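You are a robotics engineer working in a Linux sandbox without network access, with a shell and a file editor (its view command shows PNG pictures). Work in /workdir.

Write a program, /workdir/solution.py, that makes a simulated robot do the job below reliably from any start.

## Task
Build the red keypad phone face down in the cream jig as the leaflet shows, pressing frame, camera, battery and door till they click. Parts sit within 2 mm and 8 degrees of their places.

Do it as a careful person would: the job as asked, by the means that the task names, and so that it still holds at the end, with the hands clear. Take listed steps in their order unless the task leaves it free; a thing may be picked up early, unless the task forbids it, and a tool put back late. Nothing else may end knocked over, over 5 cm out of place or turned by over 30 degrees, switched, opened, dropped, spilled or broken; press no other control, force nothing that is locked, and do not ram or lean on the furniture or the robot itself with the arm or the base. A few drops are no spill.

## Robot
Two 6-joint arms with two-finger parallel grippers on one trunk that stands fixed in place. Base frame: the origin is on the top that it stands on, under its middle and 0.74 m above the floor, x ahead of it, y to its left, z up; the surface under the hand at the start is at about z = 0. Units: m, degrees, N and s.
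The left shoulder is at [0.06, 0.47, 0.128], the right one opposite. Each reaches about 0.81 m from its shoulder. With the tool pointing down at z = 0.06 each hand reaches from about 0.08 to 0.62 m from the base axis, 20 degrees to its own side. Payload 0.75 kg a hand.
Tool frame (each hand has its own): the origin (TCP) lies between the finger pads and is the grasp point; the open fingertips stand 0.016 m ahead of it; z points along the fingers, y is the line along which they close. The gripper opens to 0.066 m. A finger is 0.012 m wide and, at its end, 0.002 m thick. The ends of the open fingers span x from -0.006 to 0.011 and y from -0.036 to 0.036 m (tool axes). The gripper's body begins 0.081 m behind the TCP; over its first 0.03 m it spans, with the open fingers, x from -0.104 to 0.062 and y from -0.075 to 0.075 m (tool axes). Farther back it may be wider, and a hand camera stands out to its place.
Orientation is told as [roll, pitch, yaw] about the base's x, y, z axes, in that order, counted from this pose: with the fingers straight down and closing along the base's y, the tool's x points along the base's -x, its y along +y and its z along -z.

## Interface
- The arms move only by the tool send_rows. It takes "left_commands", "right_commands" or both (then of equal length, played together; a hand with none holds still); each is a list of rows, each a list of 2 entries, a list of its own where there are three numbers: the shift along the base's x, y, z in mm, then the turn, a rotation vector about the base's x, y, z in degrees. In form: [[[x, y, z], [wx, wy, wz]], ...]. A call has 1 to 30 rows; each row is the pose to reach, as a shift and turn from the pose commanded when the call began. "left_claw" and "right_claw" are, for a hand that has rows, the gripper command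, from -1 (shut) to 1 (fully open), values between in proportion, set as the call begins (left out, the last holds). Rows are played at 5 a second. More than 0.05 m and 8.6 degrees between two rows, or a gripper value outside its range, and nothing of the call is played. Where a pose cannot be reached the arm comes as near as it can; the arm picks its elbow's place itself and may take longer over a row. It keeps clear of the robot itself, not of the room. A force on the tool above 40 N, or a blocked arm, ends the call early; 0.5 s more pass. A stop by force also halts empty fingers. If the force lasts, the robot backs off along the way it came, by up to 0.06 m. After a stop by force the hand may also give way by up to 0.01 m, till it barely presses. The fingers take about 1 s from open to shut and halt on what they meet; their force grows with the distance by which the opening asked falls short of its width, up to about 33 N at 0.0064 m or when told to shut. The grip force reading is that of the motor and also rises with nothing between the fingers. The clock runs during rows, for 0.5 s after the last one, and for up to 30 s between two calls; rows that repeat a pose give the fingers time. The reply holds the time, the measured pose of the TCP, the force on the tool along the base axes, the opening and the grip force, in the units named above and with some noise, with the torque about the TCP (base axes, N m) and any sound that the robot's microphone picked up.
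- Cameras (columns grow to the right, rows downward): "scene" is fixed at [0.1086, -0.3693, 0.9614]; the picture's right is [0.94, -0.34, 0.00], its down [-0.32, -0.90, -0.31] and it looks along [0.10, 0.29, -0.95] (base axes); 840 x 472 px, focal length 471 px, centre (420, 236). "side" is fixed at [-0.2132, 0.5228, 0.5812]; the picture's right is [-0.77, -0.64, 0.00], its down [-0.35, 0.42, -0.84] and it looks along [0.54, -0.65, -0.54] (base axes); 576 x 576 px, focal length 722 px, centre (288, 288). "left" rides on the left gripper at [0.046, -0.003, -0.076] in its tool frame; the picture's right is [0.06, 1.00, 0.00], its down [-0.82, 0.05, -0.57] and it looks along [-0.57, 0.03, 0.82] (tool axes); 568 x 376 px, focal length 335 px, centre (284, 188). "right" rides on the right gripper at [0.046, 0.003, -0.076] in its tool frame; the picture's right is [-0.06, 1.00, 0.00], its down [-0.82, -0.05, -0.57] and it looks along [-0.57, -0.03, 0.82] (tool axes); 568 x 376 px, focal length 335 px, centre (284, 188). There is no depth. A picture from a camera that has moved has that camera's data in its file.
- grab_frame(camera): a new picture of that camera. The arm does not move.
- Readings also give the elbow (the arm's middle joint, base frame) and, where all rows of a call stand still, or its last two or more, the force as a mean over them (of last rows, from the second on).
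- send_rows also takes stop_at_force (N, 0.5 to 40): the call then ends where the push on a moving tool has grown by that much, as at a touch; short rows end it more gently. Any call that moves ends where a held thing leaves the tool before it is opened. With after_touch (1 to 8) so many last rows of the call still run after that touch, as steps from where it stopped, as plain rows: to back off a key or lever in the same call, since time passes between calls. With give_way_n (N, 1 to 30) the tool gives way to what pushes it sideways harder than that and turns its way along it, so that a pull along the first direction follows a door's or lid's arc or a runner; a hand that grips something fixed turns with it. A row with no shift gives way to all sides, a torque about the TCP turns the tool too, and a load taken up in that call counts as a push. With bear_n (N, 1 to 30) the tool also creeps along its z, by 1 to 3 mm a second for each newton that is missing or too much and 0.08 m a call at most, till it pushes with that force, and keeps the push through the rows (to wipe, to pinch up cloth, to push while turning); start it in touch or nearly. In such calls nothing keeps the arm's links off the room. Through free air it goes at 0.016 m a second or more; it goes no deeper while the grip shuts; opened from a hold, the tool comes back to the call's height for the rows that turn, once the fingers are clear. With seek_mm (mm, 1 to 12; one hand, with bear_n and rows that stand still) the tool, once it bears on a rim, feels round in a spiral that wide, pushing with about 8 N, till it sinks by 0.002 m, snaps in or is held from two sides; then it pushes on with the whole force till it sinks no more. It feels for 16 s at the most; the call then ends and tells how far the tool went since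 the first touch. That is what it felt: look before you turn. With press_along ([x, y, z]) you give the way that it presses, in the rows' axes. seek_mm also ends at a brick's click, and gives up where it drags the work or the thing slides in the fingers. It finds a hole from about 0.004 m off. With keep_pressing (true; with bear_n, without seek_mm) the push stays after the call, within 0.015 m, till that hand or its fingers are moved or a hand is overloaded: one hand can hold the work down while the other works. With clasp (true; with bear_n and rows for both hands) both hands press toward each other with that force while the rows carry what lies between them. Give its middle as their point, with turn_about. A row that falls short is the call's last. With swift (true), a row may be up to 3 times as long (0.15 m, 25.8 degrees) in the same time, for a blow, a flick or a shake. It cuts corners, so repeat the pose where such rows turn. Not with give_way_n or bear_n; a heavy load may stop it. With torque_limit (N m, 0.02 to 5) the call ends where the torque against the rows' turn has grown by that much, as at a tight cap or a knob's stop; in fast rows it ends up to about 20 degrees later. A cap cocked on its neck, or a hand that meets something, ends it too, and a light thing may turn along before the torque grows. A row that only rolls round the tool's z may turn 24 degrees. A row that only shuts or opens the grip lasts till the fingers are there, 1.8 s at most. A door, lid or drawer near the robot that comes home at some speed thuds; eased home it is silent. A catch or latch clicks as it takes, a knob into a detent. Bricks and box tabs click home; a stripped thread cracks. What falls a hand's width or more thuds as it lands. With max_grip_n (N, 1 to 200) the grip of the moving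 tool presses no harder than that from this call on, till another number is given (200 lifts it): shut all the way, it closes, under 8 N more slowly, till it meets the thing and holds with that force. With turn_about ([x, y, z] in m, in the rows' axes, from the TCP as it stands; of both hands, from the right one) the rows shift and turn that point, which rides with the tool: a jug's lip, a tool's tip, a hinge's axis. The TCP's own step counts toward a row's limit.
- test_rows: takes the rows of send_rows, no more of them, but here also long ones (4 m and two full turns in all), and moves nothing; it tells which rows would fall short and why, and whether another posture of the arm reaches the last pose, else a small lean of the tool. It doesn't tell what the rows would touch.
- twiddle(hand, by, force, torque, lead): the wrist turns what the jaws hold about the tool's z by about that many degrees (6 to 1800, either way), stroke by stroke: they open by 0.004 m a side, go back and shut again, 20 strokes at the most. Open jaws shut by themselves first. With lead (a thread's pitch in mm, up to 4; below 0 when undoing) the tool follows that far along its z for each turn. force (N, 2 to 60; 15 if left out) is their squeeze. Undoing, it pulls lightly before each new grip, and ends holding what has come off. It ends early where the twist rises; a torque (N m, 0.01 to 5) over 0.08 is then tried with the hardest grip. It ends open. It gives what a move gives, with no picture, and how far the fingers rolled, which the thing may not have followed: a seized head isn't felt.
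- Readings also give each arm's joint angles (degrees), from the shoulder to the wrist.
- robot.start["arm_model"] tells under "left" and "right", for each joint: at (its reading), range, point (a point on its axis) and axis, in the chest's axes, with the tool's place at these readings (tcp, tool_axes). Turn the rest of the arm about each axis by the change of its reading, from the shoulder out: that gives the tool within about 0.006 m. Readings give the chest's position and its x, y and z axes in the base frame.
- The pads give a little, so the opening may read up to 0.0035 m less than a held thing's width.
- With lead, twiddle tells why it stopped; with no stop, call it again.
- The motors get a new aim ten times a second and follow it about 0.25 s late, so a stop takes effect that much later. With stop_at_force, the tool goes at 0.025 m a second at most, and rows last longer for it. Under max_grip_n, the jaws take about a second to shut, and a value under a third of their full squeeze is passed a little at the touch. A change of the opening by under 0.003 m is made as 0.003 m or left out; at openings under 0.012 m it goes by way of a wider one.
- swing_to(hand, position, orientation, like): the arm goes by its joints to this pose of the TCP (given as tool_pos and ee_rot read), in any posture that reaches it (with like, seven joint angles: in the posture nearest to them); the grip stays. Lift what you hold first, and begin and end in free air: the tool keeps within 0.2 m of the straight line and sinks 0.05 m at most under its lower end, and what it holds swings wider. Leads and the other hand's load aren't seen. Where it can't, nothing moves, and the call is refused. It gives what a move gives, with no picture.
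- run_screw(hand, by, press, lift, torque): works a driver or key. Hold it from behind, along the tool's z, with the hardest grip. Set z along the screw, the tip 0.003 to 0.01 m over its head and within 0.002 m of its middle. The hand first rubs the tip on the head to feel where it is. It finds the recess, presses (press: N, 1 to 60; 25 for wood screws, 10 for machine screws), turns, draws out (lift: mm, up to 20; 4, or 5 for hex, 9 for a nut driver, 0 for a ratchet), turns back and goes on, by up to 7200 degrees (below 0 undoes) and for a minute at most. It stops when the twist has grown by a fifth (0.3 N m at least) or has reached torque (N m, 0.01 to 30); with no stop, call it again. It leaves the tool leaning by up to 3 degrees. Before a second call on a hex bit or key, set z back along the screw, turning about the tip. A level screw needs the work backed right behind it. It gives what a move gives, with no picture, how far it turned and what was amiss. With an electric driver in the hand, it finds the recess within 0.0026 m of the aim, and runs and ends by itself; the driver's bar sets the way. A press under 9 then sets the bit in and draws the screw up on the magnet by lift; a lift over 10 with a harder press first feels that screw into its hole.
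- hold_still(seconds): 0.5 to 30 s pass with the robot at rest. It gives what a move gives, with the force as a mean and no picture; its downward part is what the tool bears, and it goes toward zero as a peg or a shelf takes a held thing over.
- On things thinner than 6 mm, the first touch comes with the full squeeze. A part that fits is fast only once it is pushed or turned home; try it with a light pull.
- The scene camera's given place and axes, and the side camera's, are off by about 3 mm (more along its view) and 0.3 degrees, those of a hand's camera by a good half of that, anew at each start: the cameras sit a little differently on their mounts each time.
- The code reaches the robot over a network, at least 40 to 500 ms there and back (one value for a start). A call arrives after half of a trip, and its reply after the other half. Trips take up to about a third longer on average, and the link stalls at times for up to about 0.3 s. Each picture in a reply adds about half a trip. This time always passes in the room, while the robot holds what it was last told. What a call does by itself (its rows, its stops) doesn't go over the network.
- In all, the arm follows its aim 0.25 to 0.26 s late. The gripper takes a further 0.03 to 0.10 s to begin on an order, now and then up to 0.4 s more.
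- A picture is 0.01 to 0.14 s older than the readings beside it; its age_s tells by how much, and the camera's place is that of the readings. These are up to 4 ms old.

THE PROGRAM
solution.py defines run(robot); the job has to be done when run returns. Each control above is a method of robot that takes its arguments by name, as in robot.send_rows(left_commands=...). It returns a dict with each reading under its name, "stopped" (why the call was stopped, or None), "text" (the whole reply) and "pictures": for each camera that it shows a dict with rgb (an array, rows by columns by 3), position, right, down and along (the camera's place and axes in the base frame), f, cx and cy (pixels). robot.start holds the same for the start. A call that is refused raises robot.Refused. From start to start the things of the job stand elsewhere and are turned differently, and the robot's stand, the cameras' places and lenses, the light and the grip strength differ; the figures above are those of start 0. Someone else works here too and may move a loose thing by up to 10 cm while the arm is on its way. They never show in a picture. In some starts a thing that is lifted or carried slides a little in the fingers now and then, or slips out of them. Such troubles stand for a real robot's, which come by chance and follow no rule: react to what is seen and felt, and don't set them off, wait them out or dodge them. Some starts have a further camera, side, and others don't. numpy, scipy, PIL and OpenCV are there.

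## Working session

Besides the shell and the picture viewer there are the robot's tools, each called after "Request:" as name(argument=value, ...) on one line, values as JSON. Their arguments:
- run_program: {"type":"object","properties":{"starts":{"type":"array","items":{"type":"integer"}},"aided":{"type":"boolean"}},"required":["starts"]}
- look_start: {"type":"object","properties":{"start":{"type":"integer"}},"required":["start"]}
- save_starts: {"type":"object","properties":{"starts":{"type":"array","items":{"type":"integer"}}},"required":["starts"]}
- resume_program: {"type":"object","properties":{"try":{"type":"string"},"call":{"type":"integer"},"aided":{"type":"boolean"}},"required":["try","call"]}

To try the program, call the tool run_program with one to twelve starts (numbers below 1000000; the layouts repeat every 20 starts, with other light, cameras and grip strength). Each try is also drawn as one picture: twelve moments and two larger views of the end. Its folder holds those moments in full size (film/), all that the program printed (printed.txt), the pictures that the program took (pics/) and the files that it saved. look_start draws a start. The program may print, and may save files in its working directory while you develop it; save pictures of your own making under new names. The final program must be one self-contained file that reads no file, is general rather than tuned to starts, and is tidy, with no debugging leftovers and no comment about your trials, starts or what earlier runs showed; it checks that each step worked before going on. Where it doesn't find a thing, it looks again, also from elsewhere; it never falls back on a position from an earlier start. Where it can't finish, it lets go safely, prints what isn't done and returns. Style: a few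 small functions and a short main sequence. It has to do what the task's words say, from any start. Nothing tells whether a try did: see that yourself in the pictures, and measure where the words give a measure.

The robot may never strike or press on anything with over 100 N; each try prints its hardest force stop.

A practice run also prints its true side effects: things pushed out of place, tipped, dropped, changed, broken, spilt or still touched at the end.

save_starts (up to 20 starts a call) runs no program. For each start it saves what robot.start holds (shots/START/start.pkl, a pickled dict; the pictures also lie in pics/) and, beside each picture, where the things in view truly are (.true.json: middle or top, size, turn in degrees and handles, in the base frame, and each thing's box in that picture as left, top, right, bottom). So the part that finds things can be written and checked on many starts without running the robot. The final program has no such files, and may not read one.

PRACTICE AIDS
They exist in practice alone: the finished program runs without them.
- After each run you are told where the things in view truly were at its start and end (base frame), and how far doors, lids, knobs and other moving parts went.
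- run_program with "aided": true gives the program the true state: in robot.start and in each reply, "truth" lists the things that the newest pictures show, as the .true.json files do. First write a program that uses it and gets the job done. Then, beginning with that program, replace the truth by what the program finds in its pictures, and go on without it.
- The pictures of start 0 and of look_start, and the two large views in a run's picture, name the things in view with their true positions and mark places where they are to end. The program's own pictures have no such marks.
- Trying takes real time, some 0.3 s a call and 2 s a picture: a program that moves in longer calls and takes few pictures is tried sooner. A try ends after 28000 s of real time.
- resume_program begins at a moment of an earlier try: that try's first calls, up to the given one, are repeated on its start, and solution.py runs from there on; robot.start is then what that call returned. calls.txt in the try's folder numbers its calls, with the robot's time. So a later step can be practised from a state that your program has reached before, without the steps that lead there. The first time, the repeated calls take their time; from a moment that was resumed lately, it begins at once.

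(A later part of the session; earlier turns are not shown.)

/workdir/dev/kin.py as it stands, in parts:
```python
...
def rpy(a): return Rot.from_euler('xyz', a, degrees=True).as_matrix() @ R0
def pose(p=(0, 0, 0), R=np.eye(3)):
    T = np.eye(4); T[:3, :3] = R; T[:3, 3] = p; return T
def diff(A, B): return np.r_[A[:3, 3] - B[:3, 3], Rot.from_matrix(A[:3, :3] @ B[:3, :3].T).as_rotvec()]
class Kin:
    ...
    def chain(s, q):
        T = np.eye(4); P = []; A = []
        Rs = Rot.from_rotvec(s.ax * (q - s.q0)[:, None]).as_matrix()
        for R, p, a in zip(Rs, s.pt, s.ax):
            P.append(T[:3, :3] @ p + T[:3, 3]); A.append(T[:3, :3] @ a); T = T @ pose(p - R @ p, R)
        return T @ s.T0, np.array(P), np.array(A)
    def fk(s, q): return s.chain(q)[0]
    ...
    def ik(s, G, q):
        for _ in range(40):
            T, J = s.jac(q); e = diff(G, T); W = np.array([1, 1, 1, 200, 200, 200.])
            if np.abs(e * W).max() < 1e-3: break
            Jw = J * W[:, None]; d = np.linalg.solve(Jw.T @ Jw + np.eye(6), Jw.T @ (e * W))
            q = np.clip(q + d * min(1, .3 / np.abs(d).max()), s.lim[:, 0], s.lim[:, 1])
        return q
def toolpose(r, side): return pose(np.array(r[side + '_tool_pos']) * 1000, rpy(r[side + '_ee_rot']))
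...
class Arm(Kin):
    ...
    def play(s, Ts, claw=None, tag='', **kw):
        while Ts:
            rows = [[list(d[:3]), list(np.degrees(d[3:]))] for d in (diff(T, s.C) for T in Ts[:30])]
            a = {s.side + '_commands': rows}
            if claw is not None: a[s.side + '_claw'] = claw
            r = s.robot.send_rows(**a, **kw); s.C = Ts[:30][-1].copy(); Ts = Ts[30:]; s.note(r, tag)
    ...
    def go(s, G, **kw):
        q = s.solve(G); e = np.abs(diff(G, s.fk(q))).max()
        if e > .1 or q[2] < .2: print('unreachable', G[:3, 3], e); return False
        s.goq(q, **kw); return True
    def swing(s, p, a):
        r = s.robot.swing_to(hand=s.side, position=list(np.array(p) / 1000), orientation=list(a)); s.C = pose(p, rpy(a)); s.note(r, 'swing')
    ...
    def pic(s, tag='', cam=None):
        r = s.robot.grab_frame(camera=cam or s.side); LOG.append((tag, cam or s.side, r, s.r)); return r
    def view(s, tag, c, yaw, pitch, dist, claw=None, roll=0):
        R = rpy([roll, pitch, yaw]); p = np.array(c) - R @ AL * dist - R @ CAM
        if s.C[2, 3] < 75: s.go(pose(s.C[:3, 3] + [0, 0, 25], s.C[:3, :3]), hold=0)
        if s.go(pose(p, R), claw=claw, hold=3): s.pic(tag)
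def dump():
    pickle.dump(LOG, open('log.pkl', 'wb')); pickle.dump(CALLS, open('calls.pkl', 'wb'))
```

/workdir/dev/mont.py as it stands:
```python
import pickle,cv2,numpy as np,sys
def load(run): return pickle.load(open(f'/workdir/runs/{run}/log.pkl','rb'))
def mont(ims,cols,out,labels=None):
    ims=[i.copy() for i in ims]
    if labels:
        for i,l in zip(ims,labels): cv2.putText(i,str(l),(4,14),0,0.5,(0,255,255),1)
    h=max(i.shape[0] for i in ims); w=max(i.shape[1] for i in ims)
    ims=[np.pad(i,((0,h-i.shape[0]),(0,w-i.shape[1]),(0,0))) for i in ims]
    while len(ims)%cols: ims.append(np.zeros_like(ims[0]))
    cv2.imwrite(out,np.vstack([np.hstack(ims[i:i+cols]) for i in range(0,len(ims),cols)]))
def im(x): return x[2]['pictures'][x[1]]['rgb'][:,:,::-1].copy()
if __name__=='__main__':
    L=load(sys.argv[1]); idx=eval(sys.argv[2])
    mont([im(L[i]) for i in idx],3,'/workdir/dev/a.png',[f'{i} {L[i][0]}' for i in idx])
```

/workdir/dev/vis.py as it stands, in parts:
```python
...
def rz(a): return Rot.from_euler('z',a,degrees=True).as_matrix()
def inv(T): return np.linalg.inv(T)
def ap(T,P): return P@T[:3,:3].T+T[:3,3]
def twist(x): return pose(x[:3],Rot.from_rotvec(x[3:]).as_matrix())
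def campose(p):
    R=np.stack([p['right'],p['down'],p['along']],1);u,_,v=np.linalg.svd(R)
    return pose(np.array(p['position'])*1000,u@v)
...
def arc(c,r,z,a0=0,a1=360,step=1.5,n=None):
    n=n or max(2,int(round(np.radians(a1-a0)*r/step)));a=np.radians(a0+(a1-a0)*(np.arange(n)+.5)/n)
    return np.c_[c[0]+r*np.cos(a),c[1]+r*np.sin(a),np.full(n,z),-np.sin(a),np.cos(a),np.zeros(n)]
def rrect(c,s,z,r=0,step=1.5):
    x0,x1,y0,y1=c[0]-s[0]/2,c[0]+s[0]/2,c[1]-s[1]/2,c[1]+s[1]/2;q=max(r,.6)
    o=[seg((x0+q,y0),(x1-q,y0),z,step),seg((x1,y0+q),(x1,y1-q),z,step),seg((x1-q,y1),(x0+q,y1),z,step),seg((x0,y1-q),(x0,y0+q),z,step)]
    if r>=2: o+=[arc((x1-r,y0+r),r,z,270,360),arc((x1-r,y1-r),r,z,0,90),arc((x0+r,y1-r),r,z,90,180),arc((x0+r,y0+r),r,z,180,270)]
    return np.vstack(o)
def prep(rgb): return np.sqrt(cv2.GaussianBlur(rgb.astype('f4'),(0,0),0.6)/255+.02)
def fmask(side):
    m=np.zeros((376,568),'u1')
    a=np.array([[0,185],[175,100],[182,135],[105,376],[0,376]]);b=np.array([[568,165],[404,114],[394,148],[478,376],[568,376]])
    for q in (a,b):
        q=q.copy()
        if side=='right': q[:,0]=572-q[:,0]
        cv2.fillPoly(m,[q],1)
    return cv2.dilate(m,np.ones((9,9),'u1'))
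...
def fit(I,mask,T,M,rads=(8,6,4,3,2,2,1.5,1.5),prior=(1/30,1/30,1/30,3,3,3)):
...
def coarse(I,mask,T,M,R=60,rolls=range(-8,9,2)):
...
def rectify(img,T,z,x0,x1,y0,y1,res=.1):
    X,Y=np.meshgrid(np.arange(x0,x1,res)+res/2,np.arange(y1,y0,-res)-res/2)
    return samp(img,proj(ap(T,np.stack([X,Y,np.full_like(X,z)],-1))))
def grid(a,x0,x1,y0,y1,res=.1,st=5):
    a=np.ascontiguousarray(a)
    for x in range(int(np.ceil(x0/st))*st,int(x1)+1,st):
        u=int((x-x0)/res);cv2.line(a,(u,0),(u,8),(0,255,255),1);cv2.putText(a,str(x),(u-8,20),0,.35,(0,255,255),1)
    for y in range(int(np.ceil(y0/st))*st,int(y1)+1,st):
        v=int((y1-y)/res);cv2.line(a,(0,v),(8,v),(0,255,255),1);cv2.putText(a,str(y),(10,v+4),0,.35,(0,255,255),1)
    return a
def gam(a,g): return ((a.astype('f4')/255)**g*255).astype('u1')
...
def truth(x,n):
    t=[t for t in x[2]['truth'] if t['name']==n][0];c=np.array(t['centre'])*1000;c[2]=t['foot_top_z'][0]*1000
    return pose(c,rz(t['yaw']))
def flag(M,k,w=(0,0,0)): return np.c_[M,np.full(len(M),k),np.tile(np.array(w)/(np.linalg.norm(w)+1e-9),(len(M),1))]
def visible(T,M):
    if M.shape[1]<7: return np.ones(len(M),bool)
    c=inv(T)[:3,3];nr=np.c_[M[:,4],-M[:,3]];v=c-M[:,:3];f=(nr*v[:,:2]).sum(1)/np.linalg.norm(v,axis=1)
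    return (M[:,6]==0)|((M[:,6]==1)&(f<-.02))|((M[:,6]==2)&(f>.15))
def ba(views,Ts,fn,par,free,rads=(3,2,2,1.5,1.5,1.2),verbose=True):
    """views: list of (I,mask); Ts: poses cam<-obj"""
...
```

Request:
run_program(starts=[0])

```text
start 0: the program ran to its end; ended at 260 s after 191 calls; force stops 0; side effects: none; picture: runs/008_start0/film.png
truly, at the start (base frame, m): front housing middle [0.211, 0.177, 0.02], turned -85.0 degrees; rubber keymat middle [0.286, 0.221, 0.018], turned -85.0 degrees; display module middle [0.292, 0.145, 0.018], turned -85.0 degrees; earpiece middle [0.202, -0.135, 0.018], turned -71.0 degrees; microphone middle [0.218, -0.182, 0.018], turned -71.0 degrees; keypad circuit board middle [0.368, 0.191, 0.017], turned -85.0 degrees; loudspeaker middle [0.272, -0.111, 0.018], turned -71.0 degrees; vibration motor middle [0.29, -0.163, 0.018], turned -71.0 degrees; sim card middle [0.306, -0.211, 0.016], turned -71.0 degrees; middle frame middle [0.235, -0.363, 0.005], turned 177.0 degrees; camera module middle [0.234, -0.23, 0.019], turned -71.0 degrees; keypad battery middle [0.362, -0.133, 0.019], turned -71.0 degrees; battery door middle [0.39, 0.03, 0.004], turned 2.0 degrees; housing parts rest middle [0.291, 0.184, 0.008], turned -85.0 degrees; small parts rest middle [0.296, -0.156, 0.008], turned -71.0 degrees; keypad phone leaflet middle [0.609, -0.037, 0.133], turned -88.0 degrees
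truly, at the end (base frame, m): front housing middle [0.211, 0.177, 0.02], turned -85.0 degrees; rubber keymat middle [0.286, 0.221, 0.018], turned -85.0 degrees; display module middle [0.292, 0.145, 0.018], turned -85.0 degrees; earpiece middle [0.202, -0.135, 0.018], turned -71.0 degrees; microphone middle [0.218, -0.182, 0.018], turned -71.0 degrees; keypad circuit board middle [0.368, 0.191, 0.017], turned -85.0 degrees; loudspeaker middle [0.272, -0.111, 0.018], turned -71.0 degrees; vibration motor middle [0.29, -0.163, 0.018], turned -71.0 degrees; sim card middle [0.306, -0.211, 0.016], turned -71.0 degrees; middle frame middle [0.235, -0.363, 0.005], turned 177.0 degrees; camera module middle [0.234, -0.23, 0.019], turned -71.0 degrees; keypad battery middle [0.362, -0.133, 0.019], turned -71.0 degrees; battery door middle [0.39, 0.03, 0.004], turned 2.0 degrees; charge indicator middle [0.235, 0.365, 0.014], turned -90.0 degrees; torch module middle [0.29, 0.365, 0.014], turned -90.0 degrees; spring plate middle [0.24, 0.46, 0.018], turned -90.0 degrees
still mean [-2.1 -4.7 -8.8] sd [0.17, 0.24, 0.05] q [-0.01, 0.52, 0.86, 0.12, 0.16, 0.24] [0.0, 0.04, 0.04, 0.0, 0.0, 0.0]
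joint 0
[[-0.4 -0.3 -0.3 -0.2 -0.2 -0.1 -0.  -0.   0.1  0.1  0.2  0.3]
 [ 0.7  0.7  0.7  0.7  0.7  0.7  0.7  0.7  0.7  0.7  0.7  0.7]
 [ 0.6  0.6  0.6  0.6  0.6  0.6  0.6  0.6  0.6  0.6  0.7  0.6]
 [ 0.1  0.1  0.1  0.1  0.1  0.1  0.1  0.1  0.1  0.1  0.1  0.1]
 [-0.1 -0.3 -0.3 -0.1 -0.1 -0.  -0.1 -0.1 -0.2 -0.2 -0.2  0.2]
 [ 0.1  0.1  0.1  0.1  0.1  0.1  0.1  0.1  0.1  0.1  0.1  0.1]]
joint 1
[[ 0.3  0.3  0.3  0.3  0.2  0.2  0.2  0.2  0.2  0.2  0.2  0.2]
 [ 0.   0.4  0.4  0.5  0.5  0.5  0.7  0.8  0.8  0.8  0.8  0.9]
 [ 0.8  0.8  0.8  0.8  0.8  0.8  0.8  0.8  0.8  0.8  0.9  0.9]
 [-0.1 -0.1 -0.1 -0.1 -0.1 -0.1 -0.1 -0.1 -0.1 -0.1 -0.1 -0.1]
 [-0.2  0.1 -0.  -0.1 -0.3 -0.3 -0.2 -0.1 -0.1 -0.2 -0.2 -0.3]
 [ 0.   0.   0.   0.   0.   0.   0.   0.   0.   0.   0.   0. ]]
joint 4
[[ 0.2  0.2  0.2  0.2  0.2  0.2  0.2  0.2  0.1  0.1  0.1  0.1]
 [ 1.   1.   1.   1.   1.   1.   1.   1.   0.9  0.9  0.9  0.9]
 [ 0.8  0.8  0.8  0.8  0.8  0.8  0.8  0.9  0.9  0.9  0.8  0.8]
 [ 0.   0.   0.   0.   0.   0.   0.   0.   0.   0.   0.   0. ]
 [-0.  -0.  -0.1 -0.1 -0.2 -0.2 -0.1 -0.1 -0.1  0.7  0.7  0.7]
 [-0.1 -0.1 -0.1 -0.1 -0.1 -0.1 -0.1 -0.1 -0.1 -0.1 -0.1 -0.1]]
fast mean [-1.6 -1.9 -8.7] sd [0.35, 0.67, 0.95] q [0.07, 0.86, 0.23, 0.02, 0.13, -0.16] [0.04, 0.07, 0.23, 0.0, 0.1, 0.0]
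fast+hold mean [-1.1 -2.  -7.9] sd [0.15, 0.39, 0.68] q [-0.01, 0.74, 0.25, 0.09, 0.1, -0.19] [0.0, 0.0, 0.13, 0.04, 0.12, 0.04]
mid mean [-0.9 -2.1 -7. ] sd [0.17, 0.5, 0.72] q [-0.05, 0.65, 0.25, 0.12, 0.14, -0.26] [0.05, 0.03, 0.17, 0.0, 0.1, 0.0]
slow mean [-0.6 -2.4 -6.8] sd [0.17, 0.55, 0.72] q [-0.11, 0.64, 0.3, 0.12, 0.13, -0.26] [0.0, 0.0, 0.15, 0.0, 0.09, 0.0]
slow+hold mean [-0.7 -2.6 -7.2] sd [0.25, 0.38, 0.55] q [-0.11, 0.64, 0.37, 0.12, 0.08, -0.34] [0.0, 0.0, 0.12, 0.0, 0.06, 0.04]
expo mean [-0.3 -2.8 -9.2] sd [0.12, 0.24, 0.96] q [-0.16, 0.84, 0.35, 0.12, 0.08, -0.36] [0.05, 0.11, 0.07, 0.0, 0.06, 0.0]
```

```bash
cd /workdir && cat dev/kin.py > solution.py; cat >> solution.py <<'E'
def run(robot):
    np.set_printoptions(precision=1, suppress=True, linewidth=250)
    L, R = Arm(robot, 'left'), Arm(robot, 'right')
    T = {t['name']: np.array(t['centre']) * 1000 for t in robot.start['truth']}
    R.swing([260, -400, 200], [0, 0, 0]); L.swing([260, 100, 150], [0, 0, -90])
    jig = np.array([260, 10, 10.])
    for yaw, pitch, dist, roll in ((-90, 20, 170, 0), (-90, 0, 160, 0), (-90, -30, 170, 0), (-90, -45, 190, 0), (0, -30, 170, 0), (-45, 0, 160, 0), (-135, 0, 160, 0), (-90, 0, 230, 0), (-90, 10, 160, 15), (-90, 10, 160, -15)):
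        L.view('jig', jig, yaw, pitch, dist, roll=roll)
    L.view('jig', jig + [0, 45, 0], -90, -20, 150); L.view('jig', jig + [0, -45, 0], -90, -20, 150)
    for n in ['keypad circuit board', 'rubber keymat', 'display module', 'front housing']:
        for yaw, pitch, dist in ((-85, 25, 140), (-85, -25, 160), (5, -25, 160), (-140, 0, 150)):
            L.view(n, T[n], yaw, pitch, dist)
    L.view('front housing', T['front housing'] + [0, 45, 0], -85, -45, 190)
    L.view('front housing', T['front housing'] + [0, 35, 0], 5, -45, 200)
    for yaw, pitch, dist in ((-90, 10, 160), (-90, -30, 180), (-30, 0, 160)):
        L.view('battery door', T['battery door'], yaw, pitch, dist)
    L.go(pose([260, 10, 50], rpy([0, 0, -90])))
    for cl in (1, .5, 0, -.3, -.6, -.75, -.95):
        L.play([L.C] * 5, claw=cl); L.pic('claw')
    L.go(pose([260, 10, 120], rpy([0, 0, -90])), claw=1)
    L.go(pose([260, 400, 200], rpy([0, 0, 0])))
    for yaw, pitch, dist, roll in ((90, 20, 170, 0), (90, 0, 160, 0), (90, -30, 170, 0), (0, -30, 170, 0), (45, 0, 160, 0), (135, 0, 160, 0), (90, 0, 230, 0), (90, 10, 160, 15), (90, 10, 160, -15)):
        R.view('jig', jig, yaw, pitch, dist, roll=roll)
    for yaw, pitch, dist in ((90, 10, 160), (90, -30, 180), (30, 0, 160)):
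        R.view('battery door', T['battery door'], yaw, pitch, dist)
    for yaw, pitch, dist in ((109, 30, 250), (109, 0, 220), (60, 0, 220), (19, -20, 220), (109, -30, 220)):
        R.view('small parts rest', T['small parts rest'], yaw, pitch, dist)
    for yaw, pitch, dist in ((0, -30, 170), (90, -30, 170), (45, 0, 150), (90, -45, 200), (135, 10, 150)):
        R.view('middle frame', T['middle frame'], yaw, pitch, dist)
    R.go(pose([260, -150, 150], rpy([0, 0, 90])))
    L.go(pose([260, 20, 70], rpy([0, 0, -90])), claw=-.4)
    R.view('finger', [260, 20, 70], 90, -45, 170)
    L.go(pose([260, 20, 70], rpy([0, 0, 0])), hold=3); R.pic('finger')
    dump()
E
```

```text
(no output)
```

Request:
run_program(starts=[0], aided=true)

```text
start 0: the program ran to its end; ended at 232 s after 178 calls; force stops 3, the hardest at 55 N; side effects: none; picture: runs/009_start0/film.png
truly, at the start (base frame, m): front housing middle [0.211, 0.177, 0.02], turned -85.0 degrees; rubber keymat middle [0.286, 0.221, 0.018], turned -85.0 degrees; display module middle [0.292, 0.145, 0.018], turned -85.0 degrees; earpiece middle [0.202, -0.135, 0.018], turned -71.0 degrees; microphone middle [0.218, -0.182, 0.018], turned -71.0 degrees; keypad circuit board middle [0.368, 0.191, 0.017], turned -85.0 degrees; loudspeaker middle [0.272, -0.111, 0.018], turned -71.0 degrees; vibration motor middle [0.29, -0.163, 0.018], turned -71.0 degrees; sim card middle [0.306, -0.211, 0.016], turned -71.0 degrees; middle frame middle [0.235, -0.363, 0.005], turned 177.0 degrees; camera module middle [0.234, -0.23, 0.019], turned -71.0 degrees; keypad battery middle [0.362, -0.133, 0.019], turned -71.0 degrees; battery door middle [0.39, 0.03, 0.004], turned 2.0 degrees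; housing parts rest middle [0.291, 0.184, 0.008], turned -85.0 degrees; small parts rest middle [0.296, -0.156, 0.008], turned -71.0 degrees; keypad phone leaflet middle [0.609, -0.037, 0.133], turned -88.0 degrees
truly, at the end (base frame, m): front housing middle [0.234, 0.094, 0.019], turned -104.0 degrees; rubber keymat middle [0.297, 0.195, 0.018], turned -85.0 degrees; display module middle [0.303, 0.129, 0.018], turned -79.0 degrees; earpiece middle [0.202, -0.135, 0.018], turned -71.0 degrees; microphone middle [0.218, -0.182, 0.018], turned -71.0 degrees; keypad circuit board middle [0.379, 0.176, 0.017], turned -83.0 degrees; loudspeaker middle [0.272, -0.111, 0.018], turned -71.0 degrees; vibration motor middle [0.29, -0.163, 0.018], turned -71.0 degrees; sim card middle [0.306, -0.211, 0.016], turned -71.0 degrees; middle frame middle [0.235, -0.363, 0.005], turned 177.0 degrees; camera module middle [0.234, -0.23, 0.019], turned -71.0 degrees; keypad battery middle [0.362, -0.133, 0.019], turned -71.0 degrees; battery door middle [0.39, 0.03, 0.004], turned 2.0 degrees; small parts rest middle [0.296, -0.156, 0.008], turned -71.0 degrees; housing parts rest middle [0.301, 0.167, 0.008], turned -83.0 degrees; charge indicator middle [0.235, 0.365, 0.014], turned -90.0 degrees
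ops so far: 2, the hardest at 55 N']
  !  None ['stops so far: 2, the hardest at 55 N']
  !  None ['stops so far: 2, the hardest at 55 N']
  !  None ['stops so far: 2, the hardest at 55 N']
  !  None ['stops so far: 2, the hardest at 55 N']
  !  None ['stops so far: 2, the hardest at 55 N']
  !  None ['stops so far: 2, the hardest at 55 N']
  !  None ['stops so far: 2, the hardest at 55 N']
  !  None ['stops so far: 2, the hardest at 55 N']
  !  None ['stops so far: 2, the hardest at 55 N']
  !  None ['stops so far: 2, the hardest at 55 N']
  !  None ['stops so far: 2, the hardest at 55 N']
  !  None ['stops so far: 2, the hardest at 55 N']
  !  None ['stops so far: 2, the hardest at 55 N']
  !  None ['stops so far: 2, the hardest at 55 N']
  !  None ['stops so far: 2, the hardest at 55 N']
  !  None ['stops so far: 2, the hardest at 55 N']
  !  None ['stops so far: 2, the hardest at 55 N']
  !  None ['stops so far: 2, the hardest at 55 N']
unreachable [390.   -4.9  66.2] 7.352701302431903
  !  None ['stops so far: 2, the hardest at 55 N']
  !  None ['stops so far: 2, the hardest at 55 N']
  !  None ['stops so far: 2, the hardest at 55 N']
  !  None ['stops so far: 2, the hardest at 55 N']
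  !  None ['stops so far: 2, the hardest at 55 N']
  !  None ['stops so far: 2, the hardest at 55 N']
  !  None ['stops so far: 2, the hardest at 55 N']
  !  None ['stops so far: 2, the hardest at 55 N']
  !  None ['stops so far: 2, the hardest at 55 N']
  !  None ['stops so far: 2, the hardest at 55 N']
  !  None ['stops so far: 2, the hardest at 55 N']
  !  None ['stops so far: 2, the hardest at 55 N']
  !  None ['stops so far: 2, the hardest at 55 N']
  !  None ['stops so far: 2, the hardest at 55 N']
  !  None ['stops so far: 2, the hardest at 55 N']
  !  None ['stops so far: 2, the hardest at 55 N']
  !  None ['stops so far: 2, the hardest at 55 N']
  !  None ['stops so far: 2, the hardest at 55 N']
  !  stopped in row 10 (right hand): the force on the tool passed its limit at 46 N (the readings are from after the stop); the commanded pose is now the measured one ['stops so far: 3, the hardest at 55 N', 'stopped in row 10 (right hand): the force on the tool passed its limit at 46 N (the readings are from after the stop); the commanded pose is now the measured one']
  !  None ['stops so far: 3, the hardest at 55 N']
  !  None ['stops so far: 3, the hardest at 55 N']
  !  None ['stops so far: 3, the hardest at 55 N']
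  !  None ['stops so far: 3, the hardest at 55 N']
```

```bash
cd /workdir && grep -v "None \['stops" runs/009_start0/printed.txt | cut -c1-220; python3 - <<'E'
import sys;sys.path.insert(0,'/workdir/dev')
from vis import *
L=load('009_start0')
print([(i,x[0][:8]) for i,x in enumerate(L)])
C=pickle.load(open('/workdir/runs/009_start0/calls.pkl','rb'))
for t,s,c,r in C:
    if r['stopped']: print(r['t'],s,c[:3,3].round(),r[s+'_tool_pos'],r[s+'_ee_rot'],r[s+'_wrist_force'])
print([(i,x[3]['t']) for i,x in enumerate(L) if i in(3,4,26,27,28,29,30,31)])
fi=[i for i,x in enumerate(L) if x[0]=='finger']
cl=[i for i,x in enumerate(L) if x[0]=='claw']
idx=[3,10,28,cl[1],cl[3],cl[5]]+fi+[fi[0]-2]
mont([gam(im(L[i]),.7) for i in idx],3,'/workdir/dev/a.png',idx)
E
```

```text
  !  stopped in row 20 (left hand): the force on the tool passed its limit at 55 N (the readings are from after the stop); the commanded pose is now the measured one ['stops so far: 1, the hardest at 55 N', 'stopped in r
  !  stopped in row 9 (left hand): the force on the tool passed its limit at 44 N (the readings are from after the stop); the commanded pose is now the measured one ['stops so far: 2, the hardest at 55 N', 'stopped in ro
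unreachable [390.   -4.9  66.2] 7.352701302431903
  !  stopped in row 10 (right hand): the force on the tool passed its limit at 46 N (the readings are from after the stop); the commanded pose is now the measured one ['stops so far: 3, the hardest at 55 N', 'stopped in 
[(0, 'jig'), (1, 'jig'), (2, 'jig'), (3, 'jig'), (4, 'jig'), (5, 'jig'), (6, 'jig'), (7, 'jig'), (8, 'jig'), (9, 'jig'), (10, 'jig'), (11, 'jig'), (12, 'keypad c'), (13, 'keypad c'), (14, 'keypad c'), (15, 'keypad c'), (16, 'rubber k'), (17, 'rubber k'), (18, 'rubber k'), (19, 'rubber k'), (20, 'display '), (21, 'display '), (22, 'display '), (23, 'display '), (24, 'front ho'), (25, 'front ho'), (26, 'front ho'), (27, 'front ho'), (28, 'front ho'), (29, 'front ho'), (30, 'battery '), (31, 'battery '), (32, 'battery '), (33, 'claw'), (34, 'claw'), (35, 'claw'), (36, 'claw'), (37, 'claw'), (38, 'claw'), (39, 'claw'), (40, 'jig'), (41, 'jig'), (42, 'jig'), (43, 'jig'), (44, 'jig'), (45, 'jig'), (46, 'jig'), (47, 'jig'), (48, 'jig'), (49, 'battery '), (50, 'battery '), (51, 'small pa'), (52, 'small pa'), (53, 'small pa'), (54, 'small pa'), (55, 'small pa'), (56, 'middle f'), (57, 'middle f'), (58, 'middle f'), (59, 'middle f'), (60, 'middle f'), (61, 'finger'), (62, 'finger')]
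121.3 left [101. 202.  34.] [0.1187, 0.3215, 0.0221] [13.8, 19.0, -31.6] [1.9, -3.3, 0.8]
125.2 left [390.  65.  66.] [0.2064, 0.2197, 0.0669] [26.2, 60.8, -47.8] [3.3, -6.1, 0.6]
221.4 right [ 257. -385.   58.] [0.1478, -0.3337, 0.0776] [-63.7, 54.9, 46.8] [0.6, 0.9, 2.8]
[(3, 12.5), (4, 19.1), (26, 106.5), (27, 112.3), (28, 115.9), (29, 122.0), (30, 125.2), (31, 128.6)]
```

View /workdir/dev/a.png

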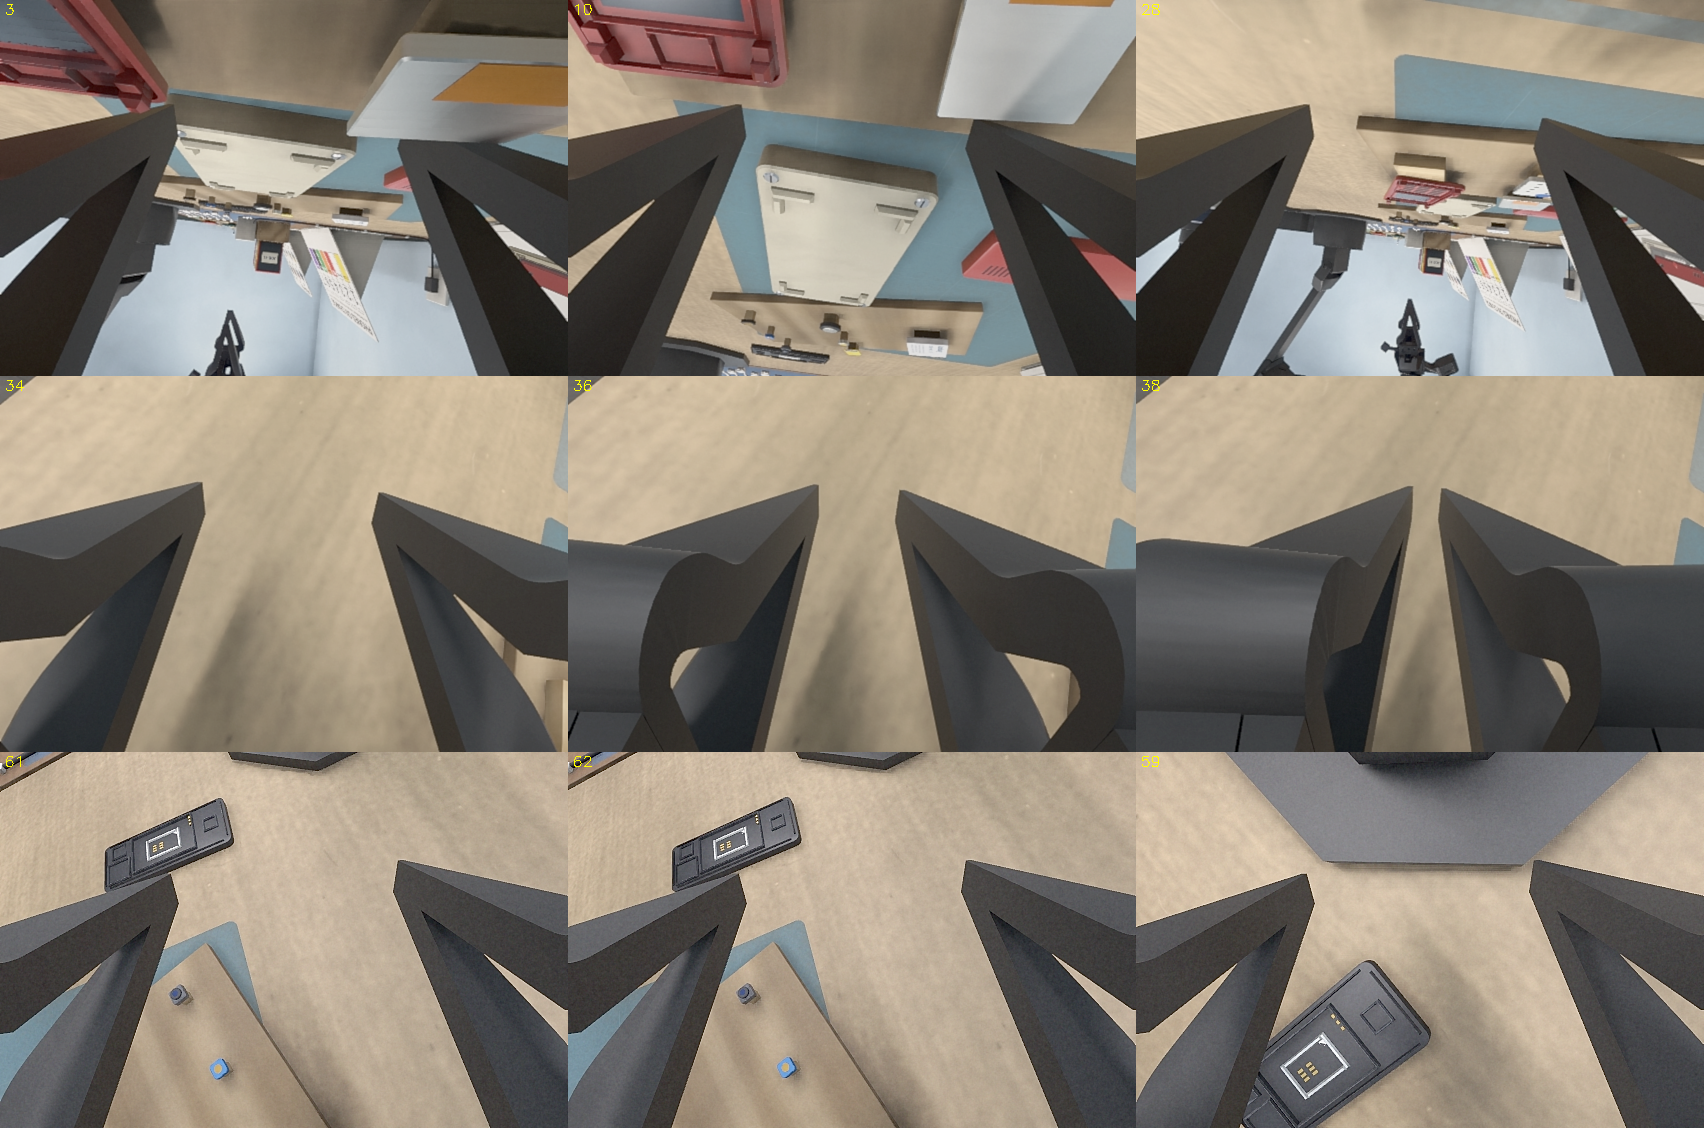

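```bash
cd /workdir/dev && cat > m3.py <<'E'
from vis import *
L=load('009_start0');L4=load('004_start0')
out=[]
def go(x,W,M,z,box,res,R=50):
    p=x[2]['pictures'][x[1]];I=prep(p['rgb']);m=fmask(x[1]);T0=inv(campose(p))@W
    T,q,k=fit(I,m,coarse(I,m,T0,M,R),M,prior=(.1,.1,.1,30,30,30));print(q,k)
    return grid(gam(rectify(im(x),T,z,*box,res),.8),*box,res)
W=pose([260,10,0],rz(-90))
a=go(L[0],W,rrect((0,0),(147,72),10,6),10,(-78,78,-40,40),.1)
b=go(L[49],truth(L[49],'battery door'),rrect((0,0),(112,48),6,6),8,(-78,78,-28,28),.1)
o=[]
for x,n,s,z in ((L4[12],'rubber keymat',(40,36),3),(L4[14],'display module',(41,34),3),(L4[40],'keypad battery',(53,34),5)):
    o.append(go(x,truth(x,n),rrect((0,0),s,z,1),z,(-30,30,-22,22),.115))
mont([a,b,np.hstack(o)],1,'a.png')
E
python3 m3.py
```

```text
0.8380281690140845 284
0.7300613496932515 163
1.0 96
1.0 94
0.9727272727272728 110
```

View /workdir/dev/a.png

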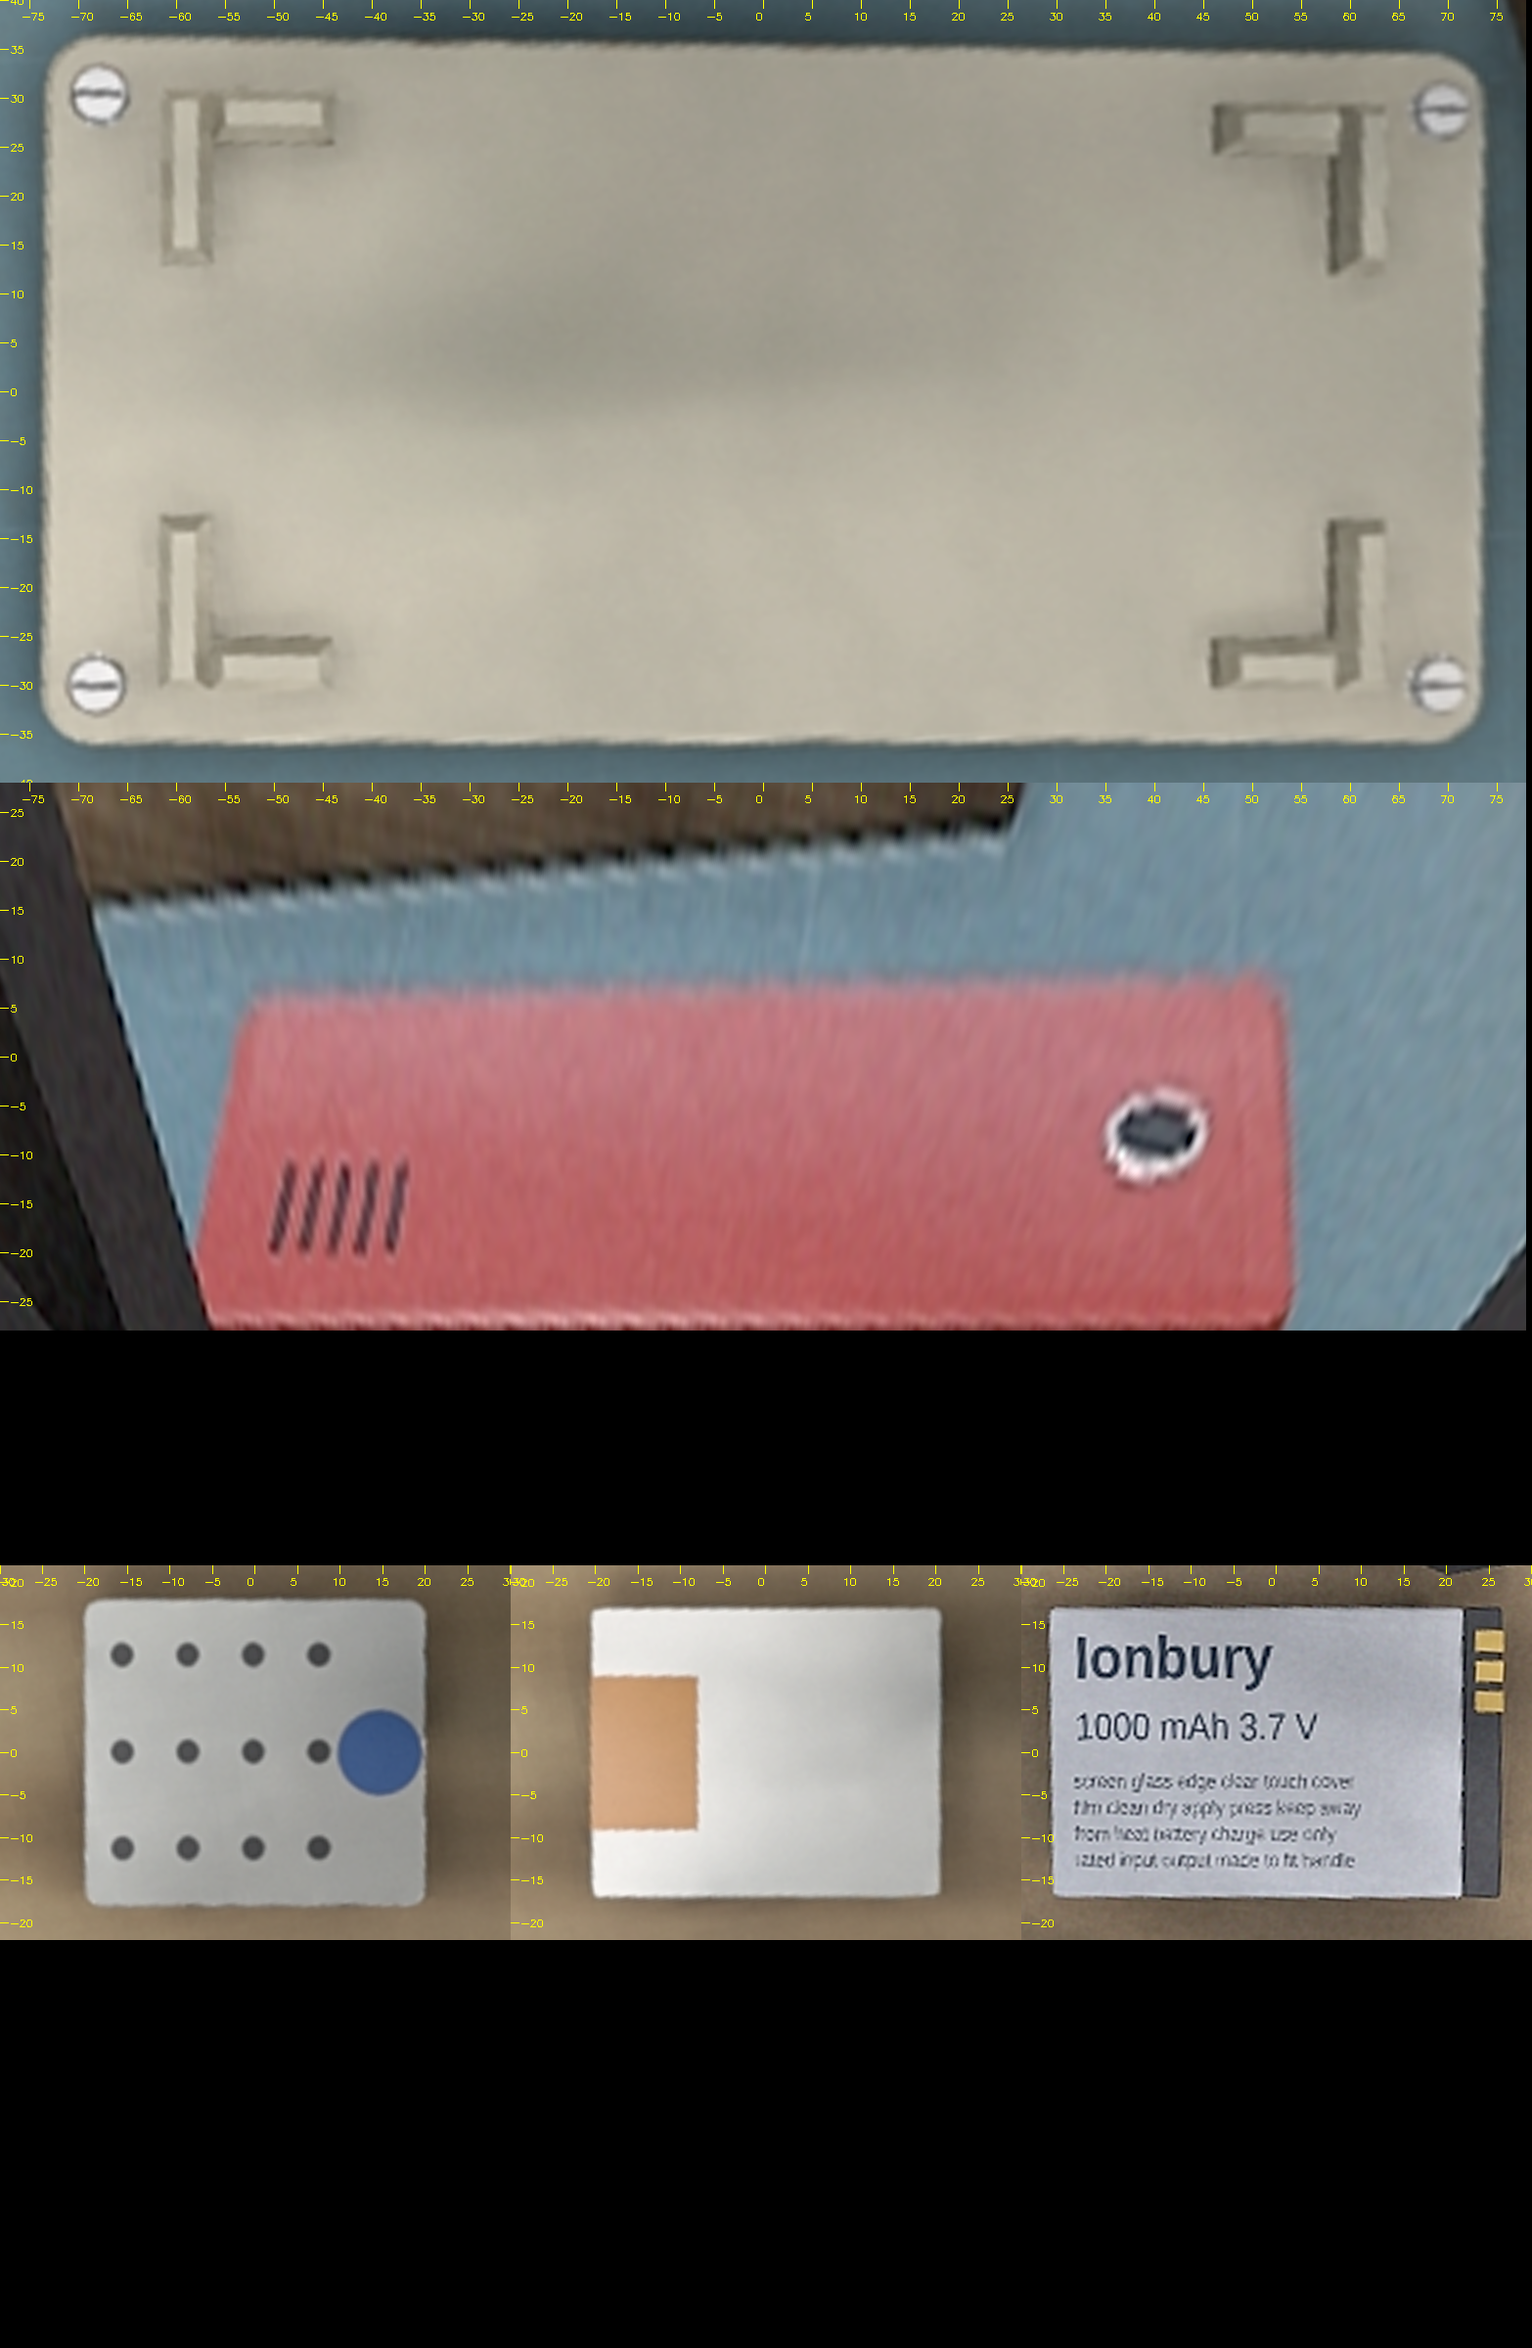

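```bash
cd /workdir/dev && cat > m4.py <<'E'
from vis import *
def runba(L,Wf,fn,par,free,R=50):
    V=[];Ts=[]
    for x in L:
        p=x[2]['pictures'][x[1]];I=prep(p['rgb']);m=fmask(x[1]);W=Wf(x)
        T0=inv(campose(p))@W;M=fn(par);M=M[visible(T0,M)]
        T,q,k=fit(I,m,coarse(I,m,T0,M,R),M,rads=(6,5,4,4,4,3,3,2,2,1.5));V.append((I,m));Ts.append(T)
    Ts,par=ba(V,Ts,fn,par,free,rads=(4,4,3,3,2,2,1.5,1.5,1.5))
    return V,Ts,par
if __name__=='__main__':
    L9=load('009_start0');L4=load('004_start0');L5=load('005_start0')
    L=L4[:6]+[x for x in L5 if x[0]=='h'][:9]+[x for x in L5 if x[0].startswith('bl')][:2]
    def fn(p):
        o=[flag(rrect((p['kx']+p['px']*i,p['py']*j),(p['kw'],p['kh']),1.5,1.5),0,(1,0,0)) for i in range(-2,3) for j in(-1,0,1)]
        o+=[flag(rrect((p['wx'],0),(p['ww'],p['wh']),1.5),0,(1,-.5,-.5))]
        return np.vstack(o)
    par=dict(kx=-22.3,px=7.7,py=11.3,kw=6.3,kh=10.,wx=22,ww=38,wh=31)
    V,Ts,par=runba(L,lambda x:truth(x,'front housing'),fn,par,['px','py','kw','kh','ww','wh'])
    D={'housing':(L,Ts)}
    L=[L9[i] for i in (0,1,2,4,5,6,7,8,9,10,11)]+L4[16:20]+L9[40:49]
    def fn(p):
        o=[flag(rrect((0,0),(147,p['w']),10,p['r']),0,(-1,-.6,-.3))]
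        o+=[flag(arc((p['sx']*i,p['sy']*j),p['sr'],p['sz'],n=12),0,(1,0,-1)) for i in(1,-1) for j in(1,-1)]
        return np.vstack(o)
    par=dict(w=71,r=6,sx=68,sy=30,sr=3,sz=11)
    V,Ts,par=runba(L,lambda x:pose([260,10,0],rz(-90)),fn,par,list(par))
    D['jig']=(L,Ts)
    pickle.dump(D,open('cal.pkl','wb'))
E
python3 m4.py; cat > k1.py <<'E'
from vis import *
import kin
from scipy.optimize import least_squares
np.set_printoptions(precision=2,suppress=True,linewidth=200)
D=pickle.load(open('cal.pkl','rb'));st=pickle.load(open('../shots/0/start.pkl','rb'))
for side in('left','right'):
    K=kin.Kin(st,side);obs=[]
    X0=inv(toolpose(st,side))@campose(st['pictures'][side])
    for oi,n in enumerate(D):
        for x,T in zip(*D[n]):
            if x[1]!=side: continue
            C=campose(x[2]['pictures'][side]);q=K.ik(C@inv(X0),np.radians(x[3][side+'_joint angles'])[kin.JX]);obs.append((oi,q,T))
    W0=[pose([211,177,16],rz(-85)),pose([260,10,0],rz(-90))]
    def grav(q):
        T,P,A=K.chain(q);com=[(P[1]+P[3])/2,(P[3]+P[4])/2,P[4],P[5],ap(T,np.array([-10,0,-110.]))];m=[.8,.5,.3,.15,.7]
        return np.array([sum(mm*np.cross(c-P[j],[0,0,-9.81])@A[j] for k,(mm,c) in enumerate(zip(m,com)) if k+1>=j) for j in range(6)])/1000
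    G=[grav(o[1]) for o in obs]
    def res(x,mode,full=False):
        r=[]
        for (oi,q,T),g in zip(obs,G):
            dq=np.radians(x[:6])
            if mode>=1: dq=dq+np.radians(x[6:12])*g
            if mode>=2: dq=dq+np.radians(x[28:34])*np.tanh(g/.05)
            if mode>=3: dq=dq+np.radians(x[34:40]*np.sin(q)+x[40:46]*np.cos(q))
            C=K.fk(q+dq)@X0@twist(np.r_[x[12:15],np.radians(x[15:18])])
            w=x[18+5*oi:23+5*oi];W=pose(W0[oi][:3,3]+w[:3],rz(w[3])@W0[oi][:3,:3]);T2=T.copy();T2[:3,3]*=1+w[4]/100
            e=kin.diff(C@T2,W);r.append(np.r_[e[:3],np.degrees(e[3:])])
        r=np.array(r)
        if full: return r
        return np.r_[(r/[.3,.3,.3,.25,.25,.1]).ravel(),x[:6]/4,x[6:12]/2,x[12:15]/2,x[15:18]/.2,x[18:21]/.4,x[21]/.3,x[22]/3,x[23:26]/5,x[26:28]/3,x[28:]/1]
    for mode in(0,1,2,3):
        s=least_squares(res,np.zeros(46),args=(mode,),loss='soft_l1');x=s.x;r=res(x,mode,1)
        print(side,mode,'cost',round(s.cost,1),'med',np.median(abs(r),0),'\n  off',x[:6],'c',x[6:12],'cam',x[12:18],'obj',x[18:28],'\n  play',x[28:34],x[34:] if mode==3 else '')
E
python3 k1.py
```

```text
px=7.71(0.00) py=11.37(0.01) kw=6.25(0.01) kh=9.93(0.01) ww=37.96(0.02) wh=30.89(0.01)
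med [0.06, 0.08, 0.11, 0.11, 0.12, 0.07, 0.09, 0.07, 0.15, 0.13, 0.09, 0.13, 0.1, 0.08, 0.11, 0.09, 0.09]
w=70.46(0.02) r=5.25(0.03) sx=67.91(0.01) sy=29.15(0.01) sr=2.76(0.01) sz=11.05(0.02)
med [0.11, 0.1, 0.1, 0.09, 0.06, 0.05, 0.09, 0.12, 0.06, 0.15, 0.11, 0.13, 0.11, 0.08, 0.15, 0.14, 0.12, 0.21, 0.11, 0.04, 0.06, 0.13, 0.1, 0.13]
left 0 cost 134.2 med [0.09 0.13 0.13 0.22 0.2  0.03] 
  off [-1.53 -0.16  0.05  2.85  0.95  3.09] c [-0. -0.  0. -0. -0.  0.] cam [-1.62 -0.4   2.94 -0.12 -0.06 -0.04] obj [-0.35  0.45  0.08  0.45 -0.55  1.18  0.05  1.78  0.61 -0.6 ] 
  play [0. 0. 0. 0. 0. 0.] 
left 1 cost 134.0 med [0.09 0.12 0.15 0.21 0.2  0.03] 
  off [-1.54 -0.18  0.1   2.86  0.96  3.08] c [ 0.    0.   -0.01 -0.08  0.03 -0.13] cam [-1.63 -0.39  2.86 -0.11 -0.06 -0.04] obj [-0.34  0.41  0.13  0.44 -0.5   1.2   0.03  1.87  0.61 -0.58] 
  play [0. 0. 0. 0. 0. 0.] 
left 2 cost 133.1 med [0.1  0.1  0.14 0.19 0.19 0.03] 
  off [-1.53 -0.18  0.09  2.86  0.96  3.07] c [ 0.    0.   -0.01  0.08  0.26 -0.01] cam [-1.59 -0.44  2.85 -0.1  -0.07 -0.04] obj [-0.34  0.4   0.11  0.42 -0.49  1.14  0.07  1.88  0.59 -0.6 ] 
  play [-0.   -0.01  0.01 -0.03 -0.05 -0.02] 
left 3 cost 123.8 med [0.14 0.07 0.13 0.2  0.23 0.03] 
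  off [-2.04  0.52 -0.79  2.7   1.6   2.95] c [-0.    0.02  0.08  0.37  0.21  0.  ] cam [-1.69 -0.29  2.84 -0.08 -0.01 -0.  ] obj [-0.22  0.18  0.08  0.43 -0.68  1.28 -0.3   1.34  0.65 -0.53] 
  play [-0.    0.03 -0.05 -0.04 -0.08  0.  ] [ 0.38 -0.34  0.56  0.1  -0.72 -0.07  0.35 -0.78 -0.17  0.21 -0.22  0.15]
right 0 cost 438.8 med [0.89 1.37 0.53 0.16 0.17 0.04] 
  off [-2.62 -1.66  1.06  6.26  1.24 -4.62] c [ 0. -0.  0.  0. -0. -0.] cam [ 0.44 -2.61 22.53 -0.05 -0.01 -0.02] obj [-0.    0.   -0.    0.    0.   -2.01  2.07  0.55 -0.53 -6.48] 
  play [0. 0. 0. 0. 0. 0.] 
right 1 cost 415.0 med [0.99 0.56 0.86 0.37 1.11 0.07] 
  off [-3.45 -3.33  3.59  6.28  0.72 -4.5 ] c [ 0.   -0.03  0.03  7.9   1.73  2.48] cam [ 2.01 -7.87 51.41 -0.36 -0.12 -0.1 ] obj [ -0.     0.     0.    -0.     0.    -3.17  -5.18 -14.35  -1.53 -12.08] 
  play [0. 0. 0. 0. 0. 0.] 
right 2 cost 402.2 med [1.19 0.86 1.58 0.41 0.91 0.11] 
  off [-3.84 -5.25  3.44  6.96  2.03 -3.99] c [ 0.    0.13 -0.18  1.84 -0.86  0.17] cam [  2.19 -10.06  45.73  -0.05  -0.34  -0.19] obj [ -0.    -0.    -0.     0.    -0.    -1.62  -8.26  -1.44  -2.49 -11.52] 
  play [-0.   -0.2   0.17  0.79  0.63  1.64] 
right 3 cost 359.3 med [0.37 0.15 1.11 0.71 1.16 0.03] 
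  off [ -5.94   1.08   9.56   4.9    0.14 -10.17] c [  0.    -0.47  -2.93   5.14 -10.19   0.18] cam [ 2.06 -3.98 33.04 -0.01 -0.43 -0.22] obj [ 0.    0.   -0.   -0.   -0.   -3.17 -5.32  2.54 -2.03 -6.73] 
  play [0.   0.06 0.24 0.62 1.51 1.79] [ 0.53  0.64  5.74  0.04  1.04 -5.21  4.85 -1.64  3.61  2.09  1.68  4.39]
```

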